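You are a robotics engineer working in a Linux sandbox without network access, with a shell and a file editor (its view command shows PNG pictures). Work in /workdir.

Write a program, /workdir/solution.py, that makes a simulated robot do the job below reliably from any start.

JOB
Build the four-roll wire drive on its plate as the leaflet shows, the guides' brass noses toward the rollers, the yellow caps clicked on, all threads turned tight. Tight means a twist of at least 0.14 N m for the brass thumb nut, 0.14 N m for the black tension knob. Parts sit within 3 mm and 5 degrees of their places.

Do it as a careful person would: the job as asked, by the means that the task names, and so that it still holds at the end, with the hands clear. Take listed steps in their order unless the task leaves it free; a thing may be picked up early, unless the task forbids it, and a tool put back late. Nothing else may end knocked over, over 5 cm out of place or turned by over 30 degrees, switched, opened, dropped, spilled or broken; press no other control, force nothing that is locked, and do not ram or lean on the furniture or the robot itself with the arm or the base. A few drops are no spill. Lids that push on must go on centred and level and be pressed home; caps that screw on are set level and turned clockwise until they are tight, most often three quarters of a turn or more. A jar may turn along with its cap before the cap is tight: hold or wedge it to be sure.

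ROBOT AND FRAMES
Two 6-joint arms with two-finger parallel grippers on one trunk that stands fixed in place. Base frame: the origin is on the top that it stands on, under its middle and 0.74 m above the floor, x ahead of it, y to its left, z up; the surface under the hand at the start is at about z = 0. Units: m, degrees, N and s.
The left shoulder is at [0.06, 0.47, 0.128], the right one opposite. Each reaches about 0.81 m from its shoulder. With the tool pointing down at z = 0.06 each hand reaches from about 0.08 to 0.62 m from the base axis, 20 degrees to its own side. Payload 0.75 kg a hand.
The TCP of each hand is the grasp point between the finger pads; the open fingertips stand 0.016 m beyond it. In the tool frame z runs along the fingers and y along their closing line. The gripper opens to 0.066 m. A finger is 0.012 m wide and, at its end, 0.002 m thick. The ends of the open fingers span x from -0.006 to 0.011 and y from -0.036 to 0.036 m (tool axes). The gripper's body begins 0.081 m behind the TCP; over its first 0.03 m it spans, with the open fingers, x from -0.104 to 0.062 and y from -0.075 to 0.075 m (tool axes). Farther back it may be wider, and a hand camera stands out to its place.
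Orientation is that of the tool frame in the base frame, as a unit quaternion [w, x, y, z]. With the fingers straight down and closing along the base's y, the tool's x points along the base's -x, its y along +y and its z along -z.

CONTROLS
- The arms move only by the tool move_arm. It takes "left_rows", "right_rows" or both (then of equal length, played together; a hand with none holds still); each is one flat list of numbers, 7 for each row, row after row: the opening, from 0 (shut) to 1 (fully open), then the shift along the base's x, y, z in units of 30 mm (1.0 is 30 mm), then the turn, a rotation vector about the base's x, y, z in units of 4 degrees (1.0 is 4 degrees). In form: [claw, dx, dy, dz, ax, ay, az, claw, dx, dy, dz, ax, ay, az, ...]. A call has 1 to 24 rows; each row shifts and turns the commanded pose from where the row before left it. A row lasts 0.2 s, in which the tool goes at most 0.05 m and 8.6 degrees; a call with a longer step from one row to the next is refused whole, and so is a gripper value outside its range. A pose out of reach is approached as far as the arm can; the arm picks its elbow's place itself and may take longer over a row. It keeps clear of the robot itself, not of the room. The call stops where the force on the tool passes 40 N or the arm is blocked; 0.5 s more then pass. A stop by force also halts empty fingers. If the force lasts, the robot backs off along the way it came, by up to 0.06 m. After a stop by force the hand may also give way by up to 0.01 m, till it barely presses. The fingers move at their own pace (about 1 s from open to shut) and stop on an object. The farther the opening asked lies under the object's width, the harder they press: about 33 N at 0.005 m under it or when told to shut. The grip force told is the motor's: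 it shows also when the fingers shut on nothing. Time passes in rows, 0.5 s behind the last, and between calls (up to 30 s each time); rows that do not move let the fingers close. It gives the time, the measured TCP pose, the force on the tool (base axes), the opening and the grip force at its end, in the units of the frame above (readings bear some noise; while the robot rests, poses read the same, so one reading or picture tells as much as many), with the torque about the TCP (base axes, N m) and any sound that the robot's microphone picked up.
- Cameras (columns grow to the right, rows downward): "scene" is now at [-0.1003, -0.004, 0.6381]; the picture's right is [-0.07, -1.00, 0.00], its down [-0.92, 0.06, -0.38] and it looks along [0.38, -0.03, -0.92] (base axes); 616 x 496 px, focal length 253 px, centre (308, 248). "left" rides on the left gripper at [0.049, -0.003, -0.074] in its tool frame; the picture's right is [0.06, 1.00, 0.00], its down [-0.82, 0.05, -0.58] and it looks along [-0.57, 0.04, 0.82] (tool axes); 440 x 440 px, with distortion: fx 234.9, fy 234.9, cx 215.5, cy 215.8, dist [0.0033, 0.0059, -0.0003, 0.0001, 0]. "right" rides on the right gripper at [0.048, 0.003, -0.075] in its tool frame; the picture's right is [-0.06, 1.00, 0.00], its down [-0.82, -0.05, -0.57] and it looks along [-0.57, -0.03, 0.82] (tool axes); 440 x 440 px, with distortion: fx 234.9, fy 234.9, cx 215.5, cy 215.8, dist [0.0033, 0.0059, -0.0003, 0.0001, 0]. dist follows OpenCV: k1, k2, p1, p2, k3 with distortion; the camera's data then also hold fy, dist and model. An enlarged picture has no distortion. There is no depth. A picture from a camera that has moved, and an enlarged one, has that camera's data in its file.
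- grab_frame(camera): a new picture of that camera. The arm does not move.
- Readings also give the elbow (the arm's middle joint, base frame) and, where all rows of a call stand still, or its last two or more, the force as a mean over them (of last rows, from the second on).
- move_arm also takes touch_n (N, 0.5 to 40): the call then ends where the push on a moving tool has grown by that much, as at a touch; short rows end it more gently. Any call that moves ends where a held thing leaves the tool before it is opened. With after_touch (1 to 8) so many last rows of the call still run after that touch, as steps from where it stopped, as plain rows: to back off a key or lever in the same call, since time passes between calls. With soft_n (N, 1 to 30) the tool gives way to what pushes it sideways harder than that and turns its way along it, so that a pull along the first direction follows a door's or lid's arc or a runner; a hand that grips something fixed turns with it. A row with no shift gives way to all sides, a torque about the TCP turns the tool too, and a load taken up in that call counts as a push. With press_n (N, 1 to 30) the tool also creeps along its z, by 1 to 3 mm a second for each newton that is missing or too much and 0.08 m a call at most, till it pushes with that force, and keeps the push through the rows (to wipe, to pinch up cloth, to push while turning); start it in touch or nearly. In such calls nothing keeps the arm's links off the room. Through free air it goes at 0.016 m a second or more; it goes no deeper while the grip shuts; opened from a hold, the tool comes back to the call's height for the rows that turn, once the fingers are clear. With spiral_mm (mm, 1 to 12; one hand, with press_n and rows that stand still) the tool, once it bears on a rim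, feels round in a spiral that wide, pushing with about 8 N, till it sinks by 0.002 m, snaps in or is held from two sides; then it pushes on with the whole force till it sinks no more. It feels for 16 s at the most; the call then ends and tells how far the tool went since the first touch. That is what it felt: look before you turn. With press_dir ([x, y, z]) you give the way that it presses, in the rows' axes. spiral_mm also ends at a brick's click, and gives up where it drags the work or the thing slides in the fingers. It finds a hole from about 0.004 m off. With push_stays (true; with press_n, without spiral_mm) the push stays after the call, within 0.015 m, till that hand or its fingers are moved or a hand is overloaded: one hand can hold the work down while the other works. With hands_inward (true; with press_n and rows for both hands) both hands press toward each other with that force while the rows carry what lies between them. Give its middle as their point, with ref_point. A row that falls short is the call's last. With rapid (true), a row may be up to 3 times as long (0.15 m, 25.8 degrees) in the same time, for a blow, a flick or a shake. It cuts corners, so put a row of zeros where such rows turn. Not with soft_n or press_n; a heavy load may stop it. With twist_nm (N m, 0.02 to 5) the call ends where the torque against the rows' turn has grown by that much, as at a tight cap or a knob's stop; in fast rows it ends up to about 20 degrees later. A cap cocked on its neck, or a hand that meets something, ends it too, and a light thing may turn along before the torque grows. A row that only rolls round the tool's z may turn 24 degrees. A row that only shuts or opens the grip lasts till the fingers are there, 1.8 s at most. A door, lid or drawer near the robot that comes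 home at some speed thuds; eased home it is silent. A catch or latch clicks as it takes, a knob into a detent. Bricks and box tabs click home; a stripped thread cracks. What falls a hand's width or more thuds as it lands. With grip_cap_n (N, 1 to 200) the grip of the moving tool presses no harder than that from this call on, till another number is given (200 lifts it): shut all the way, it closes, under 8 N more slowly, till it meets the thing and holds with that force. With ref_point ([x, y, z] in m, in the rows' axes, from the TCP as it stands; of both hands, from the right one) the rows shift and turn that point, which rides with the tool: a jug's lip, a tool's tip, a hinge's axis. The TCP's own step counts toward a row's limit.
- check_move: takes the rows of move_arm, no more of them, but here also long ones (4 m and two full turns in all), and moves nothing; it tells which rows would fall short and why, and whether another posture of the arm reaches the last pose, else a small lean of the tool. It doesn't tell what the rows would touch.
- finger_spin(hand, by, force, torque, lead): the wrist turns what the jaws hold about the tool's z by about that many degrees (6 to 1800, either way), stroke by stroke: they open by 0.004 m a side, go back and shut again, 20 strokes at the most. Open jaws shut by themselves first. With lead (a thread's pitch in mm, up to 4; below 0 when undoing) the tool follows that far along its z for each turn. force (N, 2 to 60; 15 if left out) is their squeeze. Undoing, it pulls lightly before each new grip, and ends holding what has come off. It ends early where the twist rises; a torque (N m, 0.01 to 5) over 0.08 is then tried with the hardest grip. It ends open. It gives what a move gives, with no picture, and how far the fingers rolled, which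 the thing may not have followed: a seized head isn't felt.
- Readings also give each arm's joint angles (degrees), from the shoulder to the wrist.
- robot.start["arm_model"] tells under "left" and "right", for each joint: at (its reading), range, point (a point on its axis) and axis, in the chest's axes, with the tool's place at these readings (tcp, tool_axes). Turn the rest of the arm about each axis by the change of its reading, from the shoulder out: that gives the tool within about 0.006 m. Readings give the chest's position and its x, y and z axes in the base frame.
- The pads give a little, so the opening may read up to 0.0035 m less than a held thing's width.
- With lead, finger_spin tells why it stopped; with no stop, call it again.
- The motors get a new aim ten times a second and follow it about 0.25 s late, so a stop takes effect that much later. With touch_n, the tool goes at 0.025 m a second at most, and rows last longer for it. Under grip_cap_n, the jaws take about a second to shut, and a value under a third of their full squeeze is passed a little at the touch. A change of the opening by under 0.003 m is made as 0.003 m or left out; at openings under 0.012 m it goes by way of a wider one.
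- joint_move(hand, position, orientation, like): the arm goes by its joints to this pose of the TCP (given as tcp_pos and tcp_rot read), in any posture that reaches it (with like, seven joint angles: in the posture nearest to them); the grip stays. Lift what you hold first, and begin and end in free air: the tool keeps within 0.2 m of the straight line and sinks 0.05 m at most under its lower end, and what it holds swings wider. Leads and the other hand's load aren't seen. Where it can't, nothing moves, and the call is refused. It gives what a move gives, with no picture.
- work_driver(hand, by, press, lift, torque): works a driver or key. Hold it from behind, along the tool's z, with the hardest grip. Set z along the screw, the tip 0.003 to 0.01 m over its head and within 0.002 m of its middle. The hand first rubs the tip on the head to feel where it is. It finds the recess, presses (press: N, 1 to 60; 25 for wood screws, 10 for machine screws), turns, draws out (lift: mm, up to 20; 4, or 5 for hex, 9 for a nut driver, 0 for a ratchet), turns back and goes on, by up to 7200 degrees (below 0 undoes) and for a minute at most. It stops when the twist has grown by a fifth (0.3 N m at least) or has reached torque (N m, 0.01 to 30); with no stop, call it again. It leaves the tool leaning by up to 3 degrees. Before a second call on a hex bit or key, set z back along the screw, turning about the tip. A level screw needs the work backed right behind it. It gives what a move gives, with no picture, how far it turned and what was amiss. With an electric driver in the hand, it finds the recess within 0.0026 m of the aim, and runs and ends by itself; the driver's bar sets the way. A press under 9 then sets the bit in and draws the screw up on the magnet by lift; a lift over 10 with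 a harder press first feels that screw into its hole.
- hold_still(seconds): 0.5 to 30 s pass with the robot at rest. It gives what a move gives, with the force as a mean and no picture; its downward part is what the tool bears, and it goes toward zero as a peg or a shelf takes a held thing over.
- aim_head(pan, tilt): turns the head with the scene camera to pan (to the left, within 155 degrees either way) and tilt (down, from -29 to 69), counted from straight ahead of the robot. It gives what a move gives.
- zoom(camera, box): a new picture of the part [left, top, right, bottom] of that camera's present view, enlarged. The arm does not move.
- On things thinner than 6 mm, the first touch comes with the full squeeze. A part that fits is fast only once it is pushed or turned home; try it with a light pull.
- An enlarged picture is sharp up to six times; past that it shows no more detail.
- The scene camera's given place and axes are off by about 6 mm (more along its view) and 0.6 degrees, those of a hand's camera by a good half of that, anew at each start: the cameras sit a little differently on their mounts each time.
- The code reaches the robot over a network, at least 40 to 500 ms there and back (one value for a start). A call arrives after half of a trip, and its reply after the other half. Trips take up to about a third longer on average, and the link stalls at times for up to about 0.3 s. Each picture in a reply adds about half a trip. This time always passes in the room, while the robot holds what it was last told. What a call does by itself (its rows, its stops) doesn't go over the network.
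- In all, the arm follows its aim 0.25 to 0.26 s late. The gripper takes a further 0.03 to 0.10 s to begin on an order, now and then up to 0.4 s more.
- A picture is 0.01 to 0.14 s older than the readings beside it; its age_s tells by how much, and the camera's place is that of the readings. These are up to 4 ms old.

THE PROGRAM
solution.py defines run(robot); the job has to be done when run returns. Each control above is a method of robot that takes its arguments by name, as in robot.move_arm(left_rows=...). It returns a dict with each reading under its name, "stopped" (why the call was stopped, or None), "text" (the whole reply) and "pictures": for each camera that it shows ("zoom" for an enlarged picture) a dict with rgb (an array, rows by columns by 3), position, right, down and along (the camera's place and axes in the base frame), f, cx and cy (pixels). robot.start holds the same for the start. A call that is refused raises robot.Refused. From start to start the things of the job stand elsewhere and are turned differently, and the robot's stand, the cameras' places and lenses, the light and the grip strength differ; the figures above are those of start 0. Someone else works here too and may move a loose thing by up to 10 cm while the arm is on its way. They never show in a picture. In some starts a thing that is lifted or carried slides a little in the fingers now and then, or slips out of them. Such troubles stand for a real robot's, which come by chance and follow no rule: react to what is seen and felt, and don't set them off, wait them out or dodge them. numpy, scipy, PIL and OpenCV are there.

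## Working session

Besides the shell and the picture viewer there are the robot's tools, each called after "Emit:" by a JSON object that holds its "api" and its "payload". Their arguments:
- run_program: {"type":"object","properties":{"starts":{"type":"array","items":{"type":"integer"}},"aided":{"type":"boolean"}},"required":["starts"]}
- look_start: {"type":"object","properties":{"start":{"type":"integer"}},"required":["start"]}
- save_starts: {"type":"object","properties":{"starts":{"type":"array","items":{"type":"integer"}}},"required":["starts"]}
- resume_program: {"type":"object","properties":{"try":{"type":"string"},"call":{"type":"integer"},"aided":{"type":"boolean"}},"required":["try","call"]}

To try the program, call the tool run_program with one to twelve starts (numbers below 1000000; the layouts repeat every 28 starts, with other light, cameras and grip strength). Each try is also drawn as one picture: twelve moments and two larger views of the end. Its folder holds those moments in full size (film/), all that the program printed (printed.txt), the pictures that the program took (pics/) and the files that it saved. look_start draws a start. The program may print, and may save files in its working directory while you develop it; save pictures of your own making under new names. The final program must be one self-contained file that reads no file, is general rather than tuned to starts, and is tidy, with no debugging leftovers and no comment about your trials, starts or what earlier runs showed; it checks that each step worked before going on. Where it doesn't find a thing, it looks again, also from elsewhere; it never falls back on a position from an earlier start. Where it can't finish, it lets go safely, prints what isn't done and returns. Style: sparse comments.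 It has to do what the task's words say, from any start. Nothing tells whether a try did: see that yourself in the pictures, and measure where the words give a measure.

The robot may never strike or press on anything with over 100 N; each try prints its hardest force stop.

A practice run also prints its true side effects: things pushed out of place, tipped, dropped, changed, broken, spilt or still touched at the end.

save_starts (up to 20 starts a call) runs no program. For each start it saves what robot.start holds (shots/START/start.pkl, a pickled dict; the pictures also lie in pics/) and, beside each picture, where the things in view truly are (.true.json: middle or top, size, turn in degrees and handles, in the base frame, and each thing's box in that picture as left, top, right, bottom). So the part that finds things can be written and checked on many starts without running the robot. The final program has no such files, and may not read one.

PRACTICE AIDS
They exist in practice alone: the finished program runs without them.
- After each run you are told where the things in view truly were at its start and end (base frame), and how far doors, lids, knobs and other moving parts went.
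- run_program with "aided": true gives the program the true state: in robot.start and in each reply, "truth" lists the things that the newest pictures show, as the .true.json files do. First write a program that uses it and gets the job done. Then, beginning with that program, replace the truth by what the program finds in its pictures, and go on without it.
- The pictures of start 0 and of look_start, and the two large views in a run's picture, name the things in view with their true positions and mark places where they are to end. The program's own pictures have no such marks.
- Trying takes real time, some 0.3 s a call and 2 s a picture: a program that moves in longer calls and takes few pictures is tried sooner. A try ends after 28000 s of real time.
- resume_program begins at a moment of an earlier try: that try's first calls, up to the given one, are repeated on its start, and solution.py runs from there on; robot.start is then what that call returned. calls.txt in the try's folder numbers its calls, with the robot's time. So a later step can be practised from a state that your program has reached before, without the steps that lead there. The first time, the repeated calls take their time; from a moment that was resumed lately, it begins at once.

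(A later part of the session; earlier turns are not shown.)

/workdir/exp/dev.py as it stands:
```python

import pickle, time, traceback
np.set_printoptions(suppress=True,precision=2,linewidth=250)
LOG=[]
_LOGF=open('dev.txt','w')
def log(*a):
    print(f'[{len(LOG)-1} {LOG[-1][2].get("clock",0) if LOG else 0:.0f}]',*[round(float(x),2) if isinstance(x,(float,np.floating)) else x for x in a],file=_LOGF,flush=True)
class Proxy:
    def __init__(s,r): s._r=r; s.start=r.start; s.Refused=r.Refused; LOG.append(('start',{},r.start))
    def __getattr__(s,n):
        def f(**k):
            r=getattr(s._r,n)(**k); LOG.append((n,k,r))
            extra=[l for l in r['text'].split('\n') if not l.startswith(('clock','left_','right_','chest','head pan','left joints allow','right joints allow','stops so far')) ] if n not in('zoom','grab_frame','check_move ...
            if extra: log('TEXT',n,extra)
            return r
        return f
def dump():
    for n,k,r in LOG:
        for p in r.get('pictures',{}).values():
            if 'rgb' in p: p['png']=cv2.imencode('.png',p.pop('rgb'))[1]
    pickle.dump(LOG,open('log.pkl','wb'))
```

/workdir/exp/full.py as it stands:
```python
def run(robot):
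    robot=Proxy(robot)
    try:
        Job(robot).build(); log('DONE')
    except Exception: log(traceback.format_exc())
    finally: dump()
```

View /workdir/v/a.png

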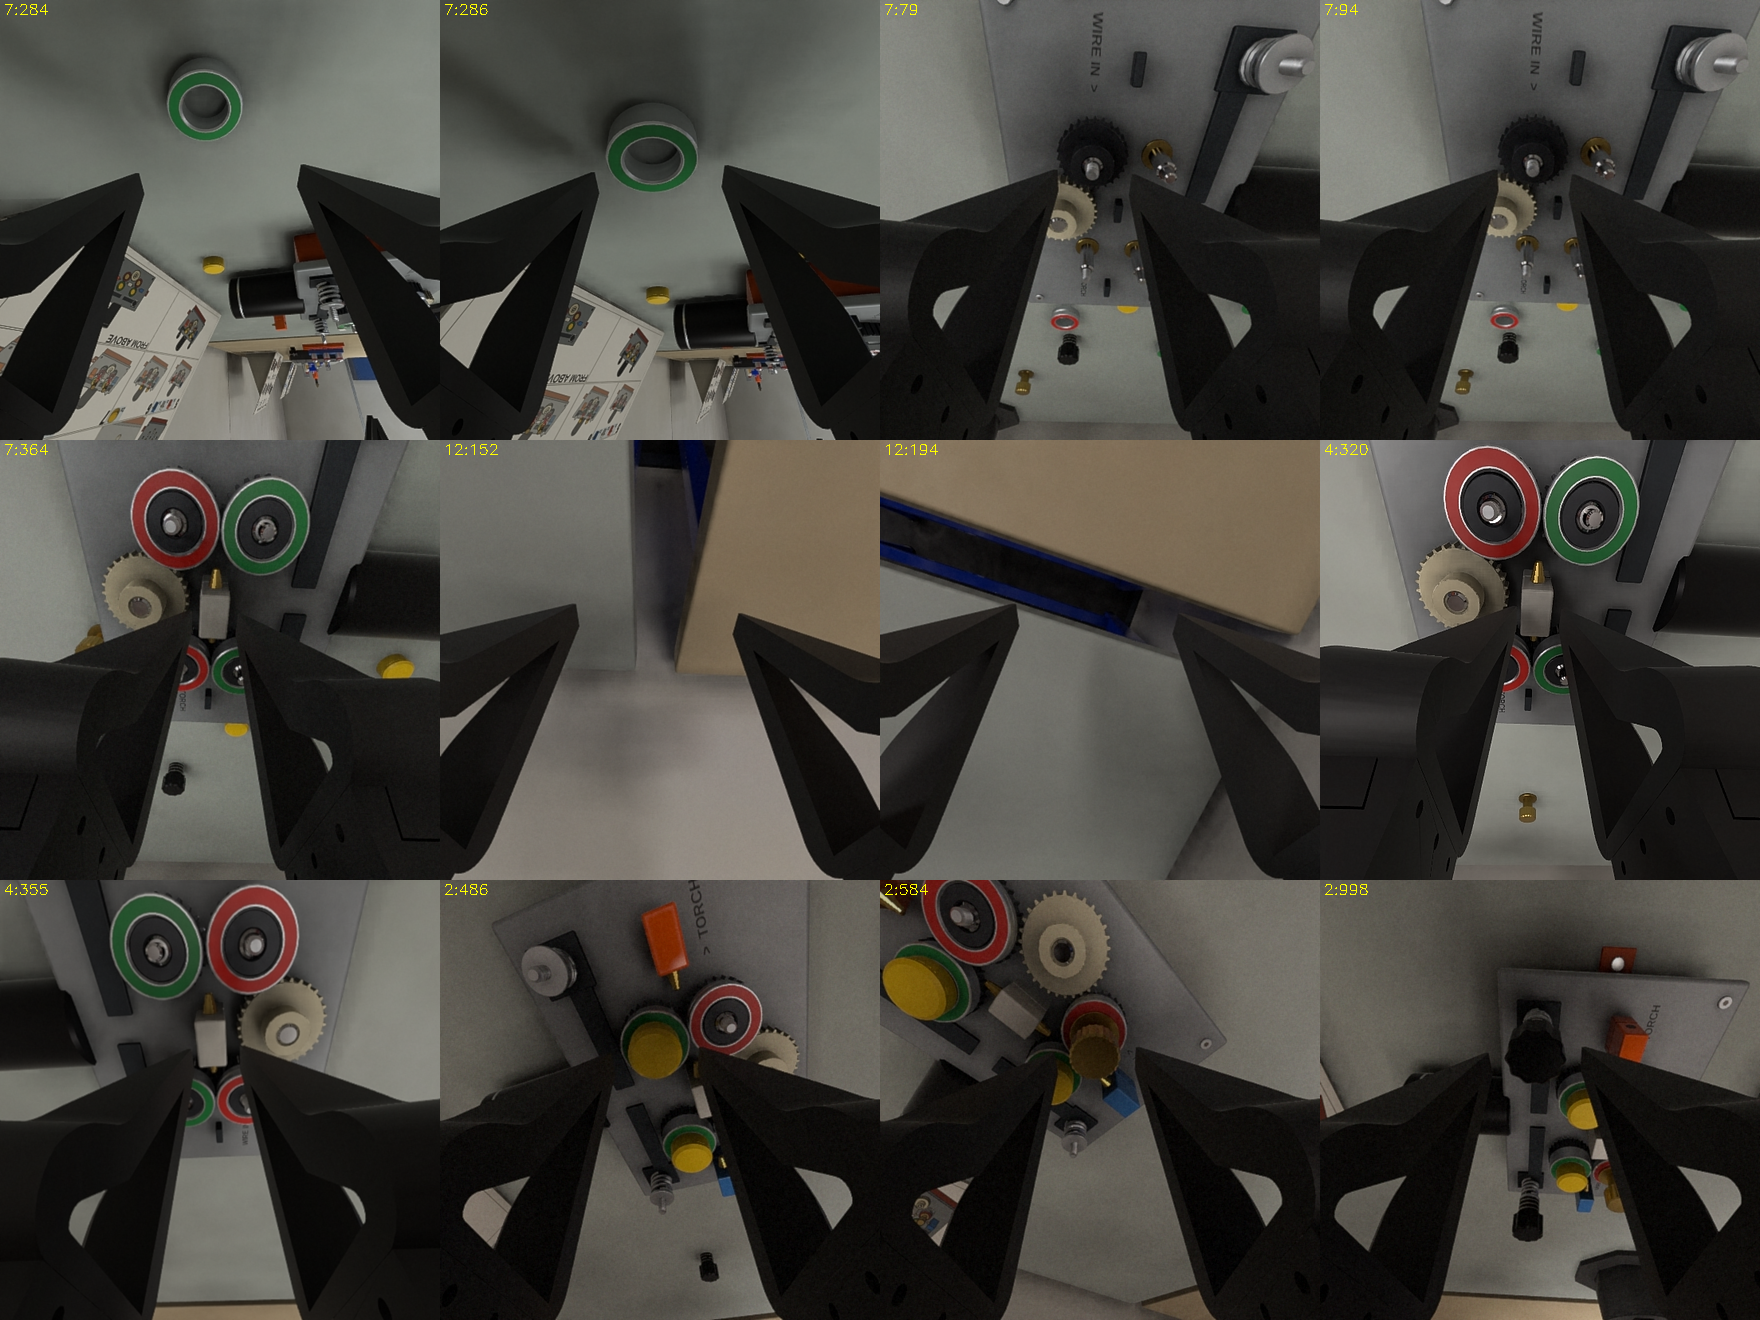

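```bash
cd /workdir; wc -l src/*.py exp/dev.py exp/full.py; cat src/g_job.py
```

```text
   69 src/a_geo.py
  172 src/b_shapes.py
  173 src/c_fit.py
  252 src/d_arm.py
   57 src/e_calib.py
  165 src/e_detect.py
   94 src/e_grasp.py
  139 src/f_bench.py
  450 src/g_job.py
   21 exp/dev.py
    6 exp/full.py
 1598 total
# ---------------------------------------------------------------- the job

CARRY_HEIGHT = 150.0
HOVER = 42.0
PICK_GAPS, RELEASE_GAPS = (8, 5, 3), (4.5, 2.5)
ATTEMPTS = 9
STROKE_END = 160.0
TIGHT = 0.14


class Load:
    """A part in the fingers, with its hold as the hand camera last saw it."""

    def __init__(self, arm, grasp):
        self.arm, self.grasp, self.kind, self.hold = arm, grasp, grasp.kind, grasp.hold
        self.solids = [(apply(inv(grasp.frame), corners), material) for corners, material in self.kind.fine]
        self.phase, self.support = 0.0, None
        self.is_fast = False
        self.misses = 0

    @property
    def is_held(self):
        return self.arm.opening == 0 and -3.5 < self.arm.width - self.grasp.width < 1.5

    @property
    def in_camera(self):
        return inv(self.arm.mount) @ self.hold @ upright((0, 0, 0), self.phase)

    @property
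    def foot(self):
        """The part's pose in the tool frame."""
        return self.hold @ inv(self.grasp.frame)

    @property
    def is_askew(self):
        slide = step_of(inv(self.grasp.hold) @ self.hold)
        return np.linalg.norm(slide[:3]) > 7 or abs(slide[4]) > (5 if self.kind in THREADED else 13) * DEG

    def look(self):
        view = self.arm.look()
        view.fingers.append((self.solids, self.in_camera))
        return view

    def measure(self):
        """Looks at how the part lies in the fingers; tells whether that has changed."""
        arm = self.arm
        if not self.is_held:
            raise Trouble(f"the {self.kind.name} is not in the fingers")
        middle = self.in_camera[:3, 3]
        view = arm.look(220 + middle[:2] / middle[2] * 235, 180)
        scene = {"before" if self.kind in (DRIVE_GEAR, HUB_GEAR) else "behind": view.fingers}
        as_before = Fit(view, self.solids, self.in_camera, [0.005] * 6, (2,), **scene).support if self.support else 0.0
        log('hold kept', as_before, self.support) #D
        if as_before > 0.85 * (self.support or 1):
            return False
        toothed = self.kind.period and not self.kind.is_guide
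        phases = np.linspace(-0.5, 0.5, 7)[1:] * self.kind.period if toothed else [0]
        fits = []
        for pitch in (0, -6, 6, -13, 13, -22, 22):
            tipped = inv(arm.mount) @ self.hold @ pose(turn=rot([0, pitch * DEG, 0]))
            guesses = [pose(tipped[:3, 3] * farther) @ tipped @ upright((0, 0, 0), phase)
                       for phase in phases for farther in (-0.04, 0, 0.04)]
            T, _ = sweep(view, self.solids, guesses, 30, 2, **scene)
            fits.append(Fit(view, self.solids, T, [3, 3, 3, 0.5, 2, 3], (6, 4, 3, 2, 2), **scene))
            if fits[-1].support > 0.9 * (self.support or 0.65):
                break
        fit = max(fits, key=lambda fit: fit.support)
        seen = arm.mount @ fit.T
        log('hold', len(fits), fit.support, fit.count, step_of(inv(self.grasp.hold) @ seen) / UNITS, 'width', arm.width) #D
        if fit.support < as_before + 0.12:
            return False
        self.support = fit.support
        self.phase = 0.0 if self.kind.is_guide else yaw_of(inv(self.grasp.hold) @ seen)
        self.hold = seen @ upright((0, 0, 0), -self.phase)
        return True


class Job:
    def __init__(self, robot):
        self.robot, self.bench = robot, Bench(robot)
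        self.arm, self.load = self.bench.arms[0], None
        self.tried = Counter()

    # ---- moving about

    def travel(self, arm, goal):
        """Takes a hand up, across and down to a pose, with the other hand out of its way."""
        if arm is not self.arm and np.linalg.norm((self.arm.tool - self.arm.park)[:3, 3]) > 30:
            self.travel(self.arm, self.arm.park)
        self.arm = arm
        if np.hypot(*(arm.tool - goal)[:2, 3]) < 15 and np.linalg.norm(step_of(inv(goal) @ arm.tool)[3:]) < 15 * DEG:
            return arm.glide(goal)
        start, end = arm.aloft(arm.tool, CARRY_HEIGHT), arm.aloft(goal, CARRY_HEIGHT)
        obstacles, hand = self.bench.obstacles(), np.r_[HAND, finger_points(FULL_OPENING)[::9] + 15 * UP]
        routes = []
        for limit in (800, 500, 440, 380, 320):
            route = [self.between(arm, start, end, share, limit) for share in (0.15, 0.5, 0.85)]
            knots = [arm.joints_for(T) for T in (start, *route, end)]
            passing = [arm.true_pose(a + (b - a) * share) for a, b in zip(knots, knots[1:]) for share in (0.3, 0.65, 1)]
            room = clearance(obstacles, np.array([apply(T, hand) for T in passing]), 15.0).min()
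            routes.append((room + 3 * min(3, *map(arm.ease, passing)), route))
        log('travel', arm.side, [round(r[0], 1) for r in routes]) #D
        best = max(merit for merit, _ in routes)
        arm.glide(start, *next(route for merit, route in routes if merit > best - 1), end, goal)

    @staticmethod
    def between(arm, start, end, share, limit):
        a, b = arm.joints_for(start), arm.joints_for(end)
        T = arm.true_pose(a + (b - a) * share)
        direction, distance = arm.bearing(T[:3, 3])
        return pose(arm.out_at(direction, np.clip(distance, 225, limit), max(T[2, 3], CARRY_HEIGHT)), T[:3, :3])

    def let_go(self):
        arm, opening, self.load = self.arm, self.load.grasp.opening, None
        arm.grip(opening)
        arm.glide(arm.aloft(raised(arm.tool, 30), 0), speed=12)

    # ---- planning

    def picks(self, part):
        bench = self.bench
        return best_grasps(bench.arms, bench.obstacles(part), part.kind, part.pose, HOVER, PICK_GAPS, skews=(0, 25, -25))

    def mounts(self, seat):
        bench = self.bench
        return best_grasps(bench.arms, bench.obstacles(), seat.kind, bench.plate @ seat.pose, seat.top - seat.height + 10,
                           RELEASE_GAPS, (0,) if seat.kind in THREADED else LEANS)

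    def relays(self, seat):
        """For each arm and style of grasp, the best way to set a part down so that it can be taken anew for its seat."""
        mounts, best = self.mounts(seat), {}
        for spot in self.bench.free_spots():
            for yaw in (0, 120, 240) if seat.kind.is_guide else (0,):
                there = self.picks(Part(seat.kind, upright(spot, yaw)))
                onward = min((cost + mounts[key][0] for key, (cost, _) in there.items() if key in mounts), default=50)
                for key, (cost, grasp) in there.items():
                    if cost + onward < best.get(key, (np.inf,))[0]:
                        best[key] = cost + onward, grasp, upright(spot, yaw)
        return best

    def plan(self, seat):
        """The arm, the part and the grasp to begin with; None if no known part can be taken."""
        def detour(arm, tool):
            off = step_of(inv(raised(tool, HOVER)) @ arm.tool)
            return min(1.0, np.linalg.norm(off[:3]) / 50 + np.linalg.norm(off[3:]))

        picks = [(cost + self.tried[key] + detour(key[0], grasp.tool(part.pose)), key, part, grasp)
                 for part in self.bench.parts if part.kind is seat.kind for key, (cost, grasp) in self.picks(part).items()]
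        for ways_on in (self.mounts, self.relays) if picks else ():
            onward = ways_on(seat)
            plans = [(cost + onward[key][0] - 2 * part.score, key[0], part, grasp)
                     for cost, key, part, grasp in picks if key in onward]
            if plans:
                return min(plans, key=lambda plan: plan[0])[1:]
        return None

    # ---- fetching

    def search(self, seat):
        """Looks ever more thoroughly for a part for the seat, and gives the plan for it."""
        bench = self.bench
        self.travel(self.arm, self.arm.park)
        bench.survey()
        stations = [(arm, (x, -arm.hand * y, 190)) for y in (60, 260, 480) for x in (380, 200) for arm in bench.arms]
        for arm, place in stations:
            plan = self.plan(seat)
            if plan:
                return plan
            station = arm.aloft(tool_at(place, arm.bearing(place)[0], -15), 0)
            if arm.ease(station) > 0 and clearance(bench.obstacles(), apply(station, HAND)) > 20:
                self.travel(arm, station)
                bench.take_in([arm.look()], 400)
        raise Trouble(f"no {seat.kind.name} was found within reach")

    def fetch(self, seat):
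        bench = self.bench
        for looks in range(8):
            arm, part, grasp = self.plan(seat) or self.search(seat)
            log('plan', seat.name, arm.side, part.pose[:3, 3], 'pick', grasp.turn, grasp.lean, grasp.room, grasp.opening) #D
            hover = raised(grasp.tool(part.pose), HOVER)
            off = step_of(inv(hover) @ arm.tool)
            if looks and np.linalg.norm(off[:3]) < 20 and np.linalg.norm(off[3:]) < 20 * DEG:
                break
            arm.opening = FULL_OPENING
            self.tried[arm, grasp.style] += 1
            self.travel(arm, hover)
            self.tried[arm, grasp.style] -= 1
            bench.take_in([arm.look()], 230)
        else:
            raise Trouble(f"the hand did not get over the {seat.kind.name}")
        self.tried[arm, grasp.style] += 0.5
        arm.opening = grasp.opening
        arm.glide(hover, raised(hover, 4 - HOVER), speed=14)
        view = arm.look()
        fit = fit_standing(view, part.kind, part.pose[:3, 3], bench.fixtures(view), 5)
        log('at part', fit.support, fit.count, (view.pose @ fit.T)[:3, 3]) #D
        if fit.support < 0.35:
            raise Trouble(f"the {seat.kind.name} is not between the fingers")
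        bench.parts.remove(part)
        self.close_on(grasp, view.pose @ fit.T)
        arm.glide(hover, speed=20)
        self.load.measure()

    def close_on(self, grasp, T):
        """Centres the open fingers on the part at pose T and shuts them."""
        arm, pads = self.arm, grasp.hold[:3, 3]
        for _ in range(4):
            miss = apply(T, grasp.frame[:3, 3]) - apply(arm.tool, pads)
            log('  centre', miss) #D
            if np.abs(miss).max() < 1.0:
                break
            arm.inch(miss, pads)
        arm.grip(0)
        self.load = Load(arm, grasp)
        log('gripped', arm.width, arm.reply[arm.side + '_grip_force']) #D
        if not self.load.is_held:
            raise Trouble(f"the fingers missed the {grasp.kind.name}")

    def set_down(self, seat):
        """Stands the load on a free spot of the table, to be taken anew."""
        arm, load, bench = self.arm, self.load, self.bench
        for _ in range(3):
            relay = self.relays(seat).get((arm, load.grasp.style))
            if not relay:
                raise Trouble(f"there is no room to set the {load.kind.name} down")
            _, load.grasp, T = relay
            log('RELAY', arm.side, T[:3, 3], load.grasp.turn, load.grasp.lean) #D
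            self.travel(arm, arm.aloft(raised(T, HOVER) @ inv(load.foot), 0))
            bench.take_in([load.look()], 230)
            if all(part.distance(T[:3, 3]) > 50 for part in bench.parts):
                break
        load.measure()
        arm.glide(raised(T, 5) @ inv(load.foot), speed=14)
        arm.sink((arm.tool @ load.foot)[2, 3] + 4, load.foot[:3, 3])
        bench.parts.append(Part(load.kind, upright((*(arm.tool @ load.foot)[:2, 3], 0), yaw_of(T))))
        self.let_go()

    # ---- mounting

    def locate(self):
        """The plate's pose as the hand that holds the load sees it."""
        view = self.load.look()
        fit = self.bench.see_plate(view)
        return view.pose @ fit.T if fit else self.bench.plate

    def foot_height(self, plate):
        return (inv(plate) @ self.arm.tool @ self.load.foot)[2, 3]

    def hover_over(self, seat):
        """Brings the load over its peg, at the place from where the shoulder alone can lower it."""
        arm, load = self.arm, self.load
        for _ in range(3):
            entry = raised(self.bench.plate @ seat.pose, seat.entry - seat.height)
            tool = load.grasp.tool(entry) if seat.kind in THREADED else entry @ inv(load.foot)
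            tool = pose(entry[:3, 3] - (tool @ load.foot)[:3, 3]) @ tool
            if load.is_askew or arm.ease(tool) < -2:
                load.misses += 2
                raise Trouble(f"the {seat.kind.name} has slid in the fingers")
            q = arm.joints_for(tool)
            q[1] += (seat.top - seat.entry + 10) / arm.jacobian(q, load.foot[:3, 3])[2, 1]
            self.travel(arm, arm.true_pose(q))
            before = load.hold
            if not load.measure() or tilt_of(inv(before) @ load.hold) < 2:
                return

    def line_up(self, seat):
        """Inches the load until it would sink right onto its peg; gives the plate's pose as last seen."""
        arm, load = self.arm, self.load
        point = load.foot[:3, 3]
        for attempt in range(11):
            plate = self.locate()
            foot = arm.tool @ load.foot
            miss = apply(plate, (*seat.aim, seat.entry)) - foot[:3, 3]
            spare = -miss[2] - (seat.top - seat.entry)
            miss += miss[2] * arm.sinking(point)
            spin = wrap(yaw_of(plate @ seat.pose) - yaw_of(foot)) * seat.kind.is_guide
            log('  align', miss[:2], spare, spin) #D
            if np.hypot(*miss[:2]) < 0.5 + 0.01 * attempt ** 2 and spare < 9 and abs(spin) < 1.2:
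                return plate
            arm.inch(miss + (0 if 2 < spare < 8 else spare - 5) * arm.sinking(point), point, spin, True)
        raise Trouble(f"the {seat.name} could not be lined up")

    def enter(self, seat):
        """Starts the load on its peg."""
        arm, load = self.arm, self.load
        self.hover_over(seat)
        plate = self.line_up(seat)
        point = load.foot[:3, 3]
        arm.sink(self.foot_height(plate) - seat.entry + 6, point)
        log('PUSH', seat.name, self.where(seat, plate), arm.force) #D
        for wiggle in (2, 4):
            if self.foot_height(plate) > seat.entry - 2.5:
                arm.press(2.5, point, wiggle)
                log('WIGGLE', wiggle, self.where(seat, plate), arm.force) #D
        load.measure()
        plate = self.locate()
        foot = inv(plate) @ arm.tool @ load.foot
        log('ENTERED', seat.entry, self.where(seat, plate), arm.force) #D
        if foot[2, 3] > seat.entry - 1.5 or np.hypot(*foot[:2, 3] - seat.at) > 2.5 or tilt_of(foot) > 8:
            raise Trouble(f"the {seat.name} did not go onto its peg")
        return plate

    def push_home(self, seat, plate):
        arm, load = self.arm, self.load
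        point = load.foot[:3, 3]
        if seat.kind is not CAP:
            arm.glide(plate @ seat.pose @ inv(load.foot), speed=6, free=False)
        for force, wiggle in ((25, 0), (25, 2), (32, 0)) if seat.kind is CAP else ((3, 0), (4, 2), (7, 4)):
            arm.press(force, point, wiggle)
            load.is_fast = load.is_fast or seat.kind is CAP and "snap" in arm.reply["text"]
            load.measure()
            plate = self.locate()
            log('PRESSED', force, seat.height, self.where(seat, plate), arm.force) #D
            if load.is_fast or self.foot_height(plate) < seat.height + (0.5 if seat.kind is CAP else 1.5):
                return
        raise Trouble(f"the {seat.name} did not go home")

    def catch_thread(self, seat):
        """Gives the first turn under a light push, and tries it with a light pull."""
        arm, load = self.arm, self.load
        point = load.foot[:3, 3]
        arm.send([arm.inverse(raised(arm.aim, -4))])
        arm.roll_to(STROKE_END)
        low = arm.tool[2, 3]
        arm.sink(-6, point)
        log('PULL', arm.tool[2, 3] - low, arm.force) #D
        if arm.tool[2, 3] > low + 3.5:
            raise Trouble(f"the {seat.name} did not catch its thread")
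        load.is_fast = True
        arm.send([arm.resting(arm.q)])

    def regrip(self, roll):
        """Opens the fingers, rolls the wrist back and takes the load again, a little lower."""
        arm = self.arm
        arm.grip(self.load.grasp.opening)
        drop = (arm.roll - roll) / 360
        stopped = arm.roll_to(roll)
        arm.send([arm.inverse(raised(arm.aim, -drop))])
        arm.grip(0)
        if stopped or not self.load.is_held:
            raise Trouble(f"the fingers lost the {self.load.kind.name}")

    def tighten(self, seat):
        """Runs a thread down stroke by stroke, then turns it in small steps until the twist is there."""
        arm = self.arm
        for _ in range(10):
            self.regrip(-STROKE_END)
            stopped = arm.roll_to(STROKE_END, twist_nm=0.1)
            log('STROKE', arm.roll, arm.twist, self.where(seat, self.bench.plate), arm.force, arm.width) #D
            if stopped:
                break
        self.regrip(-60)
        twists = []
        for step in range(1, 31):
            arm.roll_to(-60 + 3 * step)
            twists.append(arm.twist)
            if len(twists) > 2 and np.mean(twists[-3:]) > TIGHT + 0.36:
                break
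        log('TWISTS', twists, self.where(seat, self.bench.plate), arm.force, arm.width) #D

    def inspect(self, seat):
        """How far the part on a seat stands above its place; None if it is not there."""
        arm, bench = self.arm, self.bench
        view = arm.look()
        fit = bench.see_plate(view, seats=[seat])
        plate = fit.T if fit else inv(view.pose) @ bench.plate
        guesses = [plate @ raised(seat.pose, height) for height in np.arange(0, seat.entry - seat.height + 2, 1.5)]
        T, _ = sweep(view, seat.kind.plain, guesses, 2, 1, before=view.fingers)
        fit = Fit(view, seat.kind.plain, T, [0.1, 0.1, 3, 0.1, 0.1, 1], (3, 2), before=view.fingers, spacing=2.0,
                  prior=plate @ raised(seat.pose, (inv(plate) @ T)[2, 3] - seat.height))
        colours = Colours(view, view.fingers)
        shown = colours.masks[seat.kind.material][colours.silhouette(seat.kind, fit.T) & colours.open]
        height = (inv(plate) @ fit.T)[2, 3] - seat.height
        log('INSPECT', seat.name, height, fit.support, fit.count, shown.mean(), colours.agreement(seat.kind, fit.T)) #D
        return height if fit.support > 0.25 and shown.sum() > 0.4 * shown.size else None

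    def take_on_peg(self, seat):
        """Looks at a seat again; takes hold of the part there unless it sits. Gives its height as inspect does."""
        (arm, _), (_, grasp) = min(self.mounts(seat).items(), key=lambda item: item[1][0])
        tool = grasp.tool(self.bench.plate @ seat.pose)
        arm.opening = grasp.opening
        self.travel(arm, arm.aloft(raised(tool, seat.entry - seat.height + 25), 0))
        height = self.inspect(seat)
        if height is not None:
            arm.glide(raised(tool, height + 2), speed=10)
            self.close_on(grasp, raised(self.bench.plate @ seat.pose, height))
            self.load.is_fast = seat.kind in THREADED
        return height

    def install(self, seat, begun):
        """Gets the part for a seat into its place, from wherever an earlier attempt has left it."""
        if begun and not self.load and self.take_on_peg(seat) is not None:
            plate = self.locate()
        else:
            for _ in range(4):
                if not self.load:
                    self.fetch(seat)
                mount = self.mounts(seat).get((self.arm, self.load.grasp.style))
                if mount and not self.load.is_askew and self.load.misses < 2:
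                    break
                self.set_down(seat)
            else:
                raise Trouble(f"no grasp suits the {seat.name}")
            self.load.grasp = mount[1]
            self.begun = True
            plate = self.enter(seat)
            if seat.kind in THREADED:
                self.catch_thread(seat)
        if seat.kind in THREADED:
            self.tighten(seat)
        else:
            self.push_home(seat, plate)
        self.let_go()
        height = self.inspect(seat)
        if height is None or height > 2.2:
            raise Trouble(f"the {seat.name} does not sit in its place")

    def recover(self):
        """Gets the hand clear after a trouble, keeping hold of a loose part."""
        arm, load = self.arm, self.load
        if load and load.is_held and not load.is_fast:
            load.misses += 1
        elif load:
            self.load = None
            arm.grip(min(FULL_OPENING, max(load.grasp.opening, arm.width + 8)))
        arm.back_off(np.clip(CARRY_HEIGHT - arm.tool[2, 3], 10, 50))

    def build(self):
        self.bench.set_up()
        for seat in SEATS:
            self.tried.clear()
            self.begun = False
            for attempt in range(ATTEMPTS):
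                try:
                    if attempt:
                        self.recover()
                    self.install(seat, self.begun)
                    break
                except (Trouble, self.robot.Refused) as trouble:
                    log('TROUBLE', seat.name, trouble) #D
                    if attempt == ATTEMPTS - 1:
                        raise
            self.bench.mounted.append(seat)
            log('MOUNTED', seat.name) #D
        self.travel(self.arm, self.arm.park)

    def where(self, seat, plate): #D
        return step_of(inv(plate @ upright((*seat.at, 0), yaw_of(seat.pose))) @ self.arm.tool @ self.load.foot) / UNITS #D
```

```bash
cd /workdir; cat src/f_bench.py; cat exp/full.py; cat exp/dev.py; cat ed.py
```

```text
# ---------------------------------------------------------------- the bench

class Bench:
    """What is known of the plate, the loose parts and the leaflet, and the looking that keeps it up to date."""

    def __init__(self, robot):
        self.robot = robot
        self.arms = [Arm(robot, side) for side in ("left", "right")]
        self.lens = View(robot.start["pictures"]["scene"])
        self.parts, self.mounted = [], []
        self.stands = [lathe("mixed", (52, 0), (45, 60), sides=12)]
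        self.stands += [lathe("mixed", *profile, at=arm.shoulder[:2], sides=12)
                        for arm in self.arms for profile in (((106, 0), (106, 22)), ((65, 0), (65, 160)))]
        self.stands += [block("mixed", (x - 200, x - 60), (y - 56, y + 56), (0, 70)) for x, y, _ in
                        (arm.shoulder for arm in self.arms)]
        self.calibration = self.leaflet = None
        self.head_error = np.eye(4)

    @property
    def plate(self):
        return self.calibration.plate

    def overlook(self, middle, width):
        """A picture from the scene camera; middle and width are in focal lengths from its axis."""
        half = self.lens.size / self.lens.size[0] * min(width * self.lens.f, self.lens.size[0]) / 2
        middle = np.clip(self.lens.centre + np.array(middle) * self.lens.f, half, self.lens.size - half)
        box = np.round(np.r_[middle - half, middle + half]).astype(int).tolist()
        view = View(self.robot.zoom(camera="scene", box=box)["pictures"]["zoom"])
        view.pose = view.reported @ self.head_error
        view.fingers = [(fingers(arm.width), inv(view.pose) @ arm.tool) for arm in self.arms]
        return view

    def fixtures(self, view):
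        """Everything known that is not a loose part and may cover the table in a view."""
        base = inv(view.pose)
        return [(self.stands, base), (LEAFLET, base @ self.leaflet), *view.fingers,
                ([(corners, "mixed") for corners, _ in plate_solids(UP, self.mounted)], base @ self.plate)]

    def obstacles(self, but=None):
        """What the hands must keep clear of, but for one loose part."""
        behind_leaflet = block("mixed", (-3, 200), (-220, 220), (0, 320))
        pole = lathe("mixed", (28, 0), (28, 700), at=(-10, 0), sides=12)
        bodies = [([*self.stands, pole], np.eye(4)), ([behind_leaflet], self.leaflet),
                  (plate_solids(UP), self.plate), *((seat.kind.plain, self.plate @ seat.pose) for seat in self.mounted),
                  *((part.kind.plain, part.pose) for part in self.parts if part is not but)]
        return [Obstacle(corners, T) for solids, T in bodies for corners, _ in solids]

    def free_spots(self):
        """Roomy places on the table, those between the two arms first."""
        grid = np.array([(x, y, 0) for x in range(90, 480, 15) for y in range(-330, 331, 15)], float)
        room = clearance(self.obstacles(), grid[:, None], 60.0)
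        farther = np.max([np.hypot(*(grid - arm.shoulder)[:, :2].T) for arm in self.arms], axis=0)
        spots = []
        for k in np.argsort(farther - 3 * room):
            if len(spots) < 12 and room[k] > 36 and all(np.linalg.norm(grid[k] - spot) > 50 for spot in spots):
                spots.append(grid[k])
        return spots

    def take_in(self, views, farthest=np.inf):
        """Brings the list of loose parts up to date with what these views show."""
        kinds = [kind for kind in KINDS if any(seat.kind is kind and seat not in self.mounted for seat in SEATS)]
        solid = [Obstacle(plate_solids(UP)[2][0], self.plate)] + [Obstacle(corners, np.eye(4)) for corners, _ in self.stands]
        found = []
        for view in views:
            fixtures = self.fixtures(view)
            colours = Colours(view, fixtures)
            self.parts = [part for part in self.parts if not colours.rules_out(part)]
            found += find_parts(colours, fixtures, kinds, farthest)
        found = distinct(part for part in found if clearance(solid, part.pose[None, :3, 3]) > part.kind.grip_width / 2 - 3)
        found = [new for new in found if new.score > 0.55 or all(part.distance(new.middle) > 22 for part in self.parts)]
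        self.parts = found + [part for part in self.parts if all(part.distance(new.middle) > 22 for new in found)]
        for p in found: log('   found', p.kind.name, p.pose[:3, 3], round(yaw_of(p.pose)), p.score, np.array(p.dbg)) #D
        return found

    def survey(self):
        self.take_in([self.overlook((aside, 0.08), 1.12) for aside in (-0.52, 0, 0.52)])

    def set_up(self):
        """Finds the plate, calibrates both arms and the scene camera on it, and finds the parts."""
        for arm in self.arms:
            arm.jump(arm.park)
        view, fit = self.find_plate()
        for arm in self.arms:
            self.calibrate(arm)
            arm.glide(arm.park)
        self.head_error = inv(view.reported) @ self.plate @ inv(fit.T)
        self.survey()

    def find_plate(self):
        for pan, tilt in ((0, 60), (0, 52), (15, 60), (-15, 60)):
            self.robot.aim_head(pan=pan, tilt=tilt)
            wide = self.overlook((0, 0.08), 1.12)
            T = inv(wide.reported) @ spot_plate(wide)
            close = self.overlook(T[:2, 3] / T[2, 3], 300 / T[2, 3])
            fit = Fit(close, plate_solids(inv(T)[:3, 3]), T, [6, 6, 8, 0.6, 0.6, 3], (16, 10, 6, 3, 2))
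            log('plate', fit.support, fit.count, step_of(close.reported @ fit.T) / UNITS) #D
            if fit.support > 0.6 and fit.count > 150:
                seen = close.reported @ fit.T
                self.leaflet = spot_leaflet(wide, seen)
                self.calibration = Calibration(self.arms, upright((*seen[:2, 3], PLATE_HEIGHT), yaw_of(seen)))
                return close, fit
        raise Trouble("the plate was not found")

    def see_plate(self, view, rough=False, seats=()):
        """Fits the plate in a hand camera's picture; None if too little of it shows."""
        T = inv(view.pose) @ self.plate
        solids, before = plate_solids(inv(T)[:3, 3], [*self.mounted, *seats]), view.fingers
        if rough:
            guesses = [T @ upright((0, 0, dz), yaw) for dz in (-14, 0, 14) for yaw in range(-9, 10, 3)]
            T, _ = sweep(view, solids, guesses, view.f * 0.22, 3, before=before)
            fit = Fit(view, solids, T, [10, 10, 10, 5, 5, 5], (10, 8, 6, 4, 2.5, 2), before=before)
        else:
            fit = Fit(view, solids, T, [3, 3, 3, 1, 1, 1], (5, 3, 2), before=before)
        log('see plate', fit.support, fit.count, step_of(inv(self.plate) @ view.pose @ fit.T) / UNITS) #D
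        return fit if fit.support > 0.65 and fit.count > 60 else None

    def calibrate(self, arm):
        """Looks at the fingers, then at the plate from several sides."""
        direction, distance = arm.bearing(self.plate[:3, 3])
        far = min(distance, 525)
        stations = [(0, far, 140, 0, 0), (7, far, 150, -60, 0), (0, distance - 190, 130, 0, 20),
                    (-7, far, 150, 60, 0), (0, far - 60, 170, 25, 0), (0, far - 60, 150, -25, 10)]
        fingers_seen = plate_seen = 0
        for aside, out, height, heading, lean in stations:
            arm.glide(tool_at(arm.out_at(direction + aside, out, height), direction + heading, lean))
            view = arm.look()
            if fingers_seen < 2:
                fingers_seen += self.calibration.see_fingers(arm, view)
            fit = self.see_plate(view, rough=True)
            if fit:
                plate_seen += 1
                self.calibration.of_plate.append(Sighting(arm, view, fit))
                self.calibration.solve()
                log('calib', self.calibration.x) #D
            if plate_seen >= 4 and fingers_seen:
                return
        raise Trouble(f"the {arm.side} hand camera could not be calibrated")


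def run(robot):
    robot=Proxy(robot)
    try:
        Job(robot).build(); log('DONE')
    except Exception: log(traceback.format_exc())
    finally: dump()

import pickle, time, traceback
np.set_printoptions(suppress=True,precision=2,linewidth=250)
LOG=[]
_LOGF=open('dev.txt','w')
def log(*a):
    print(f'[{len(LOG)-1} {LOG[-1][2].get("clock",0) if LOG else 0:.0f}]',*[round(float(x),2) if isinstance(x,(float,np.floating)) else x for x in a],file=_LOGF,flush=True)
class Proxy:
    def __init__(s,r): s._r=r; s.start=r.start; s.Refused=r.Refused; LOG.append(('start',{},r.start))
    def __getattr__(s,n):
        def f(**k):
            r=getattr(s._r,n)(**k); LOG.append((n,k,r))
            extra=[l for l in r['text'].split('\n') if not l.startswith(('clock','left_','right_','chest','head pan','left joints allow','right joints allow','stops so far')) ] if n not in('zoom','grab_frame','check_move') else []
            if extra: log('TEXT',n,extra)
            return r
        return f
def dump():
    for n,k,r in LOG:
        for p in r.get('pictures',{}).values():
            if 'rgb' in p: p['png']=cv2.imencode('.png',p.pop('rgb'))[1]
    pickle.dump(LOG,open('log.pkl','wb'))
import os; os.chdir('/workdir')
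def sub(f,a,b):
    f='src/'+[n for n in os.listdir('src') if f in n][0]
    s=open(f).read(); assert s.count(a)==1,(f,a,s.count(a)); open(f,'w').write(s.replace(a,b))
def between(f,a,b,new):
    f='src/'+[n for n in os.listdir('src') if f in n][0]
    s=open(f).read(); assert s.count(a)==1,(f,a,s.count(a)); i=s.index(a); j=s.index(b,i) if b else len(s); open(f,'w').write(s[:i]+new+s[j:])
```

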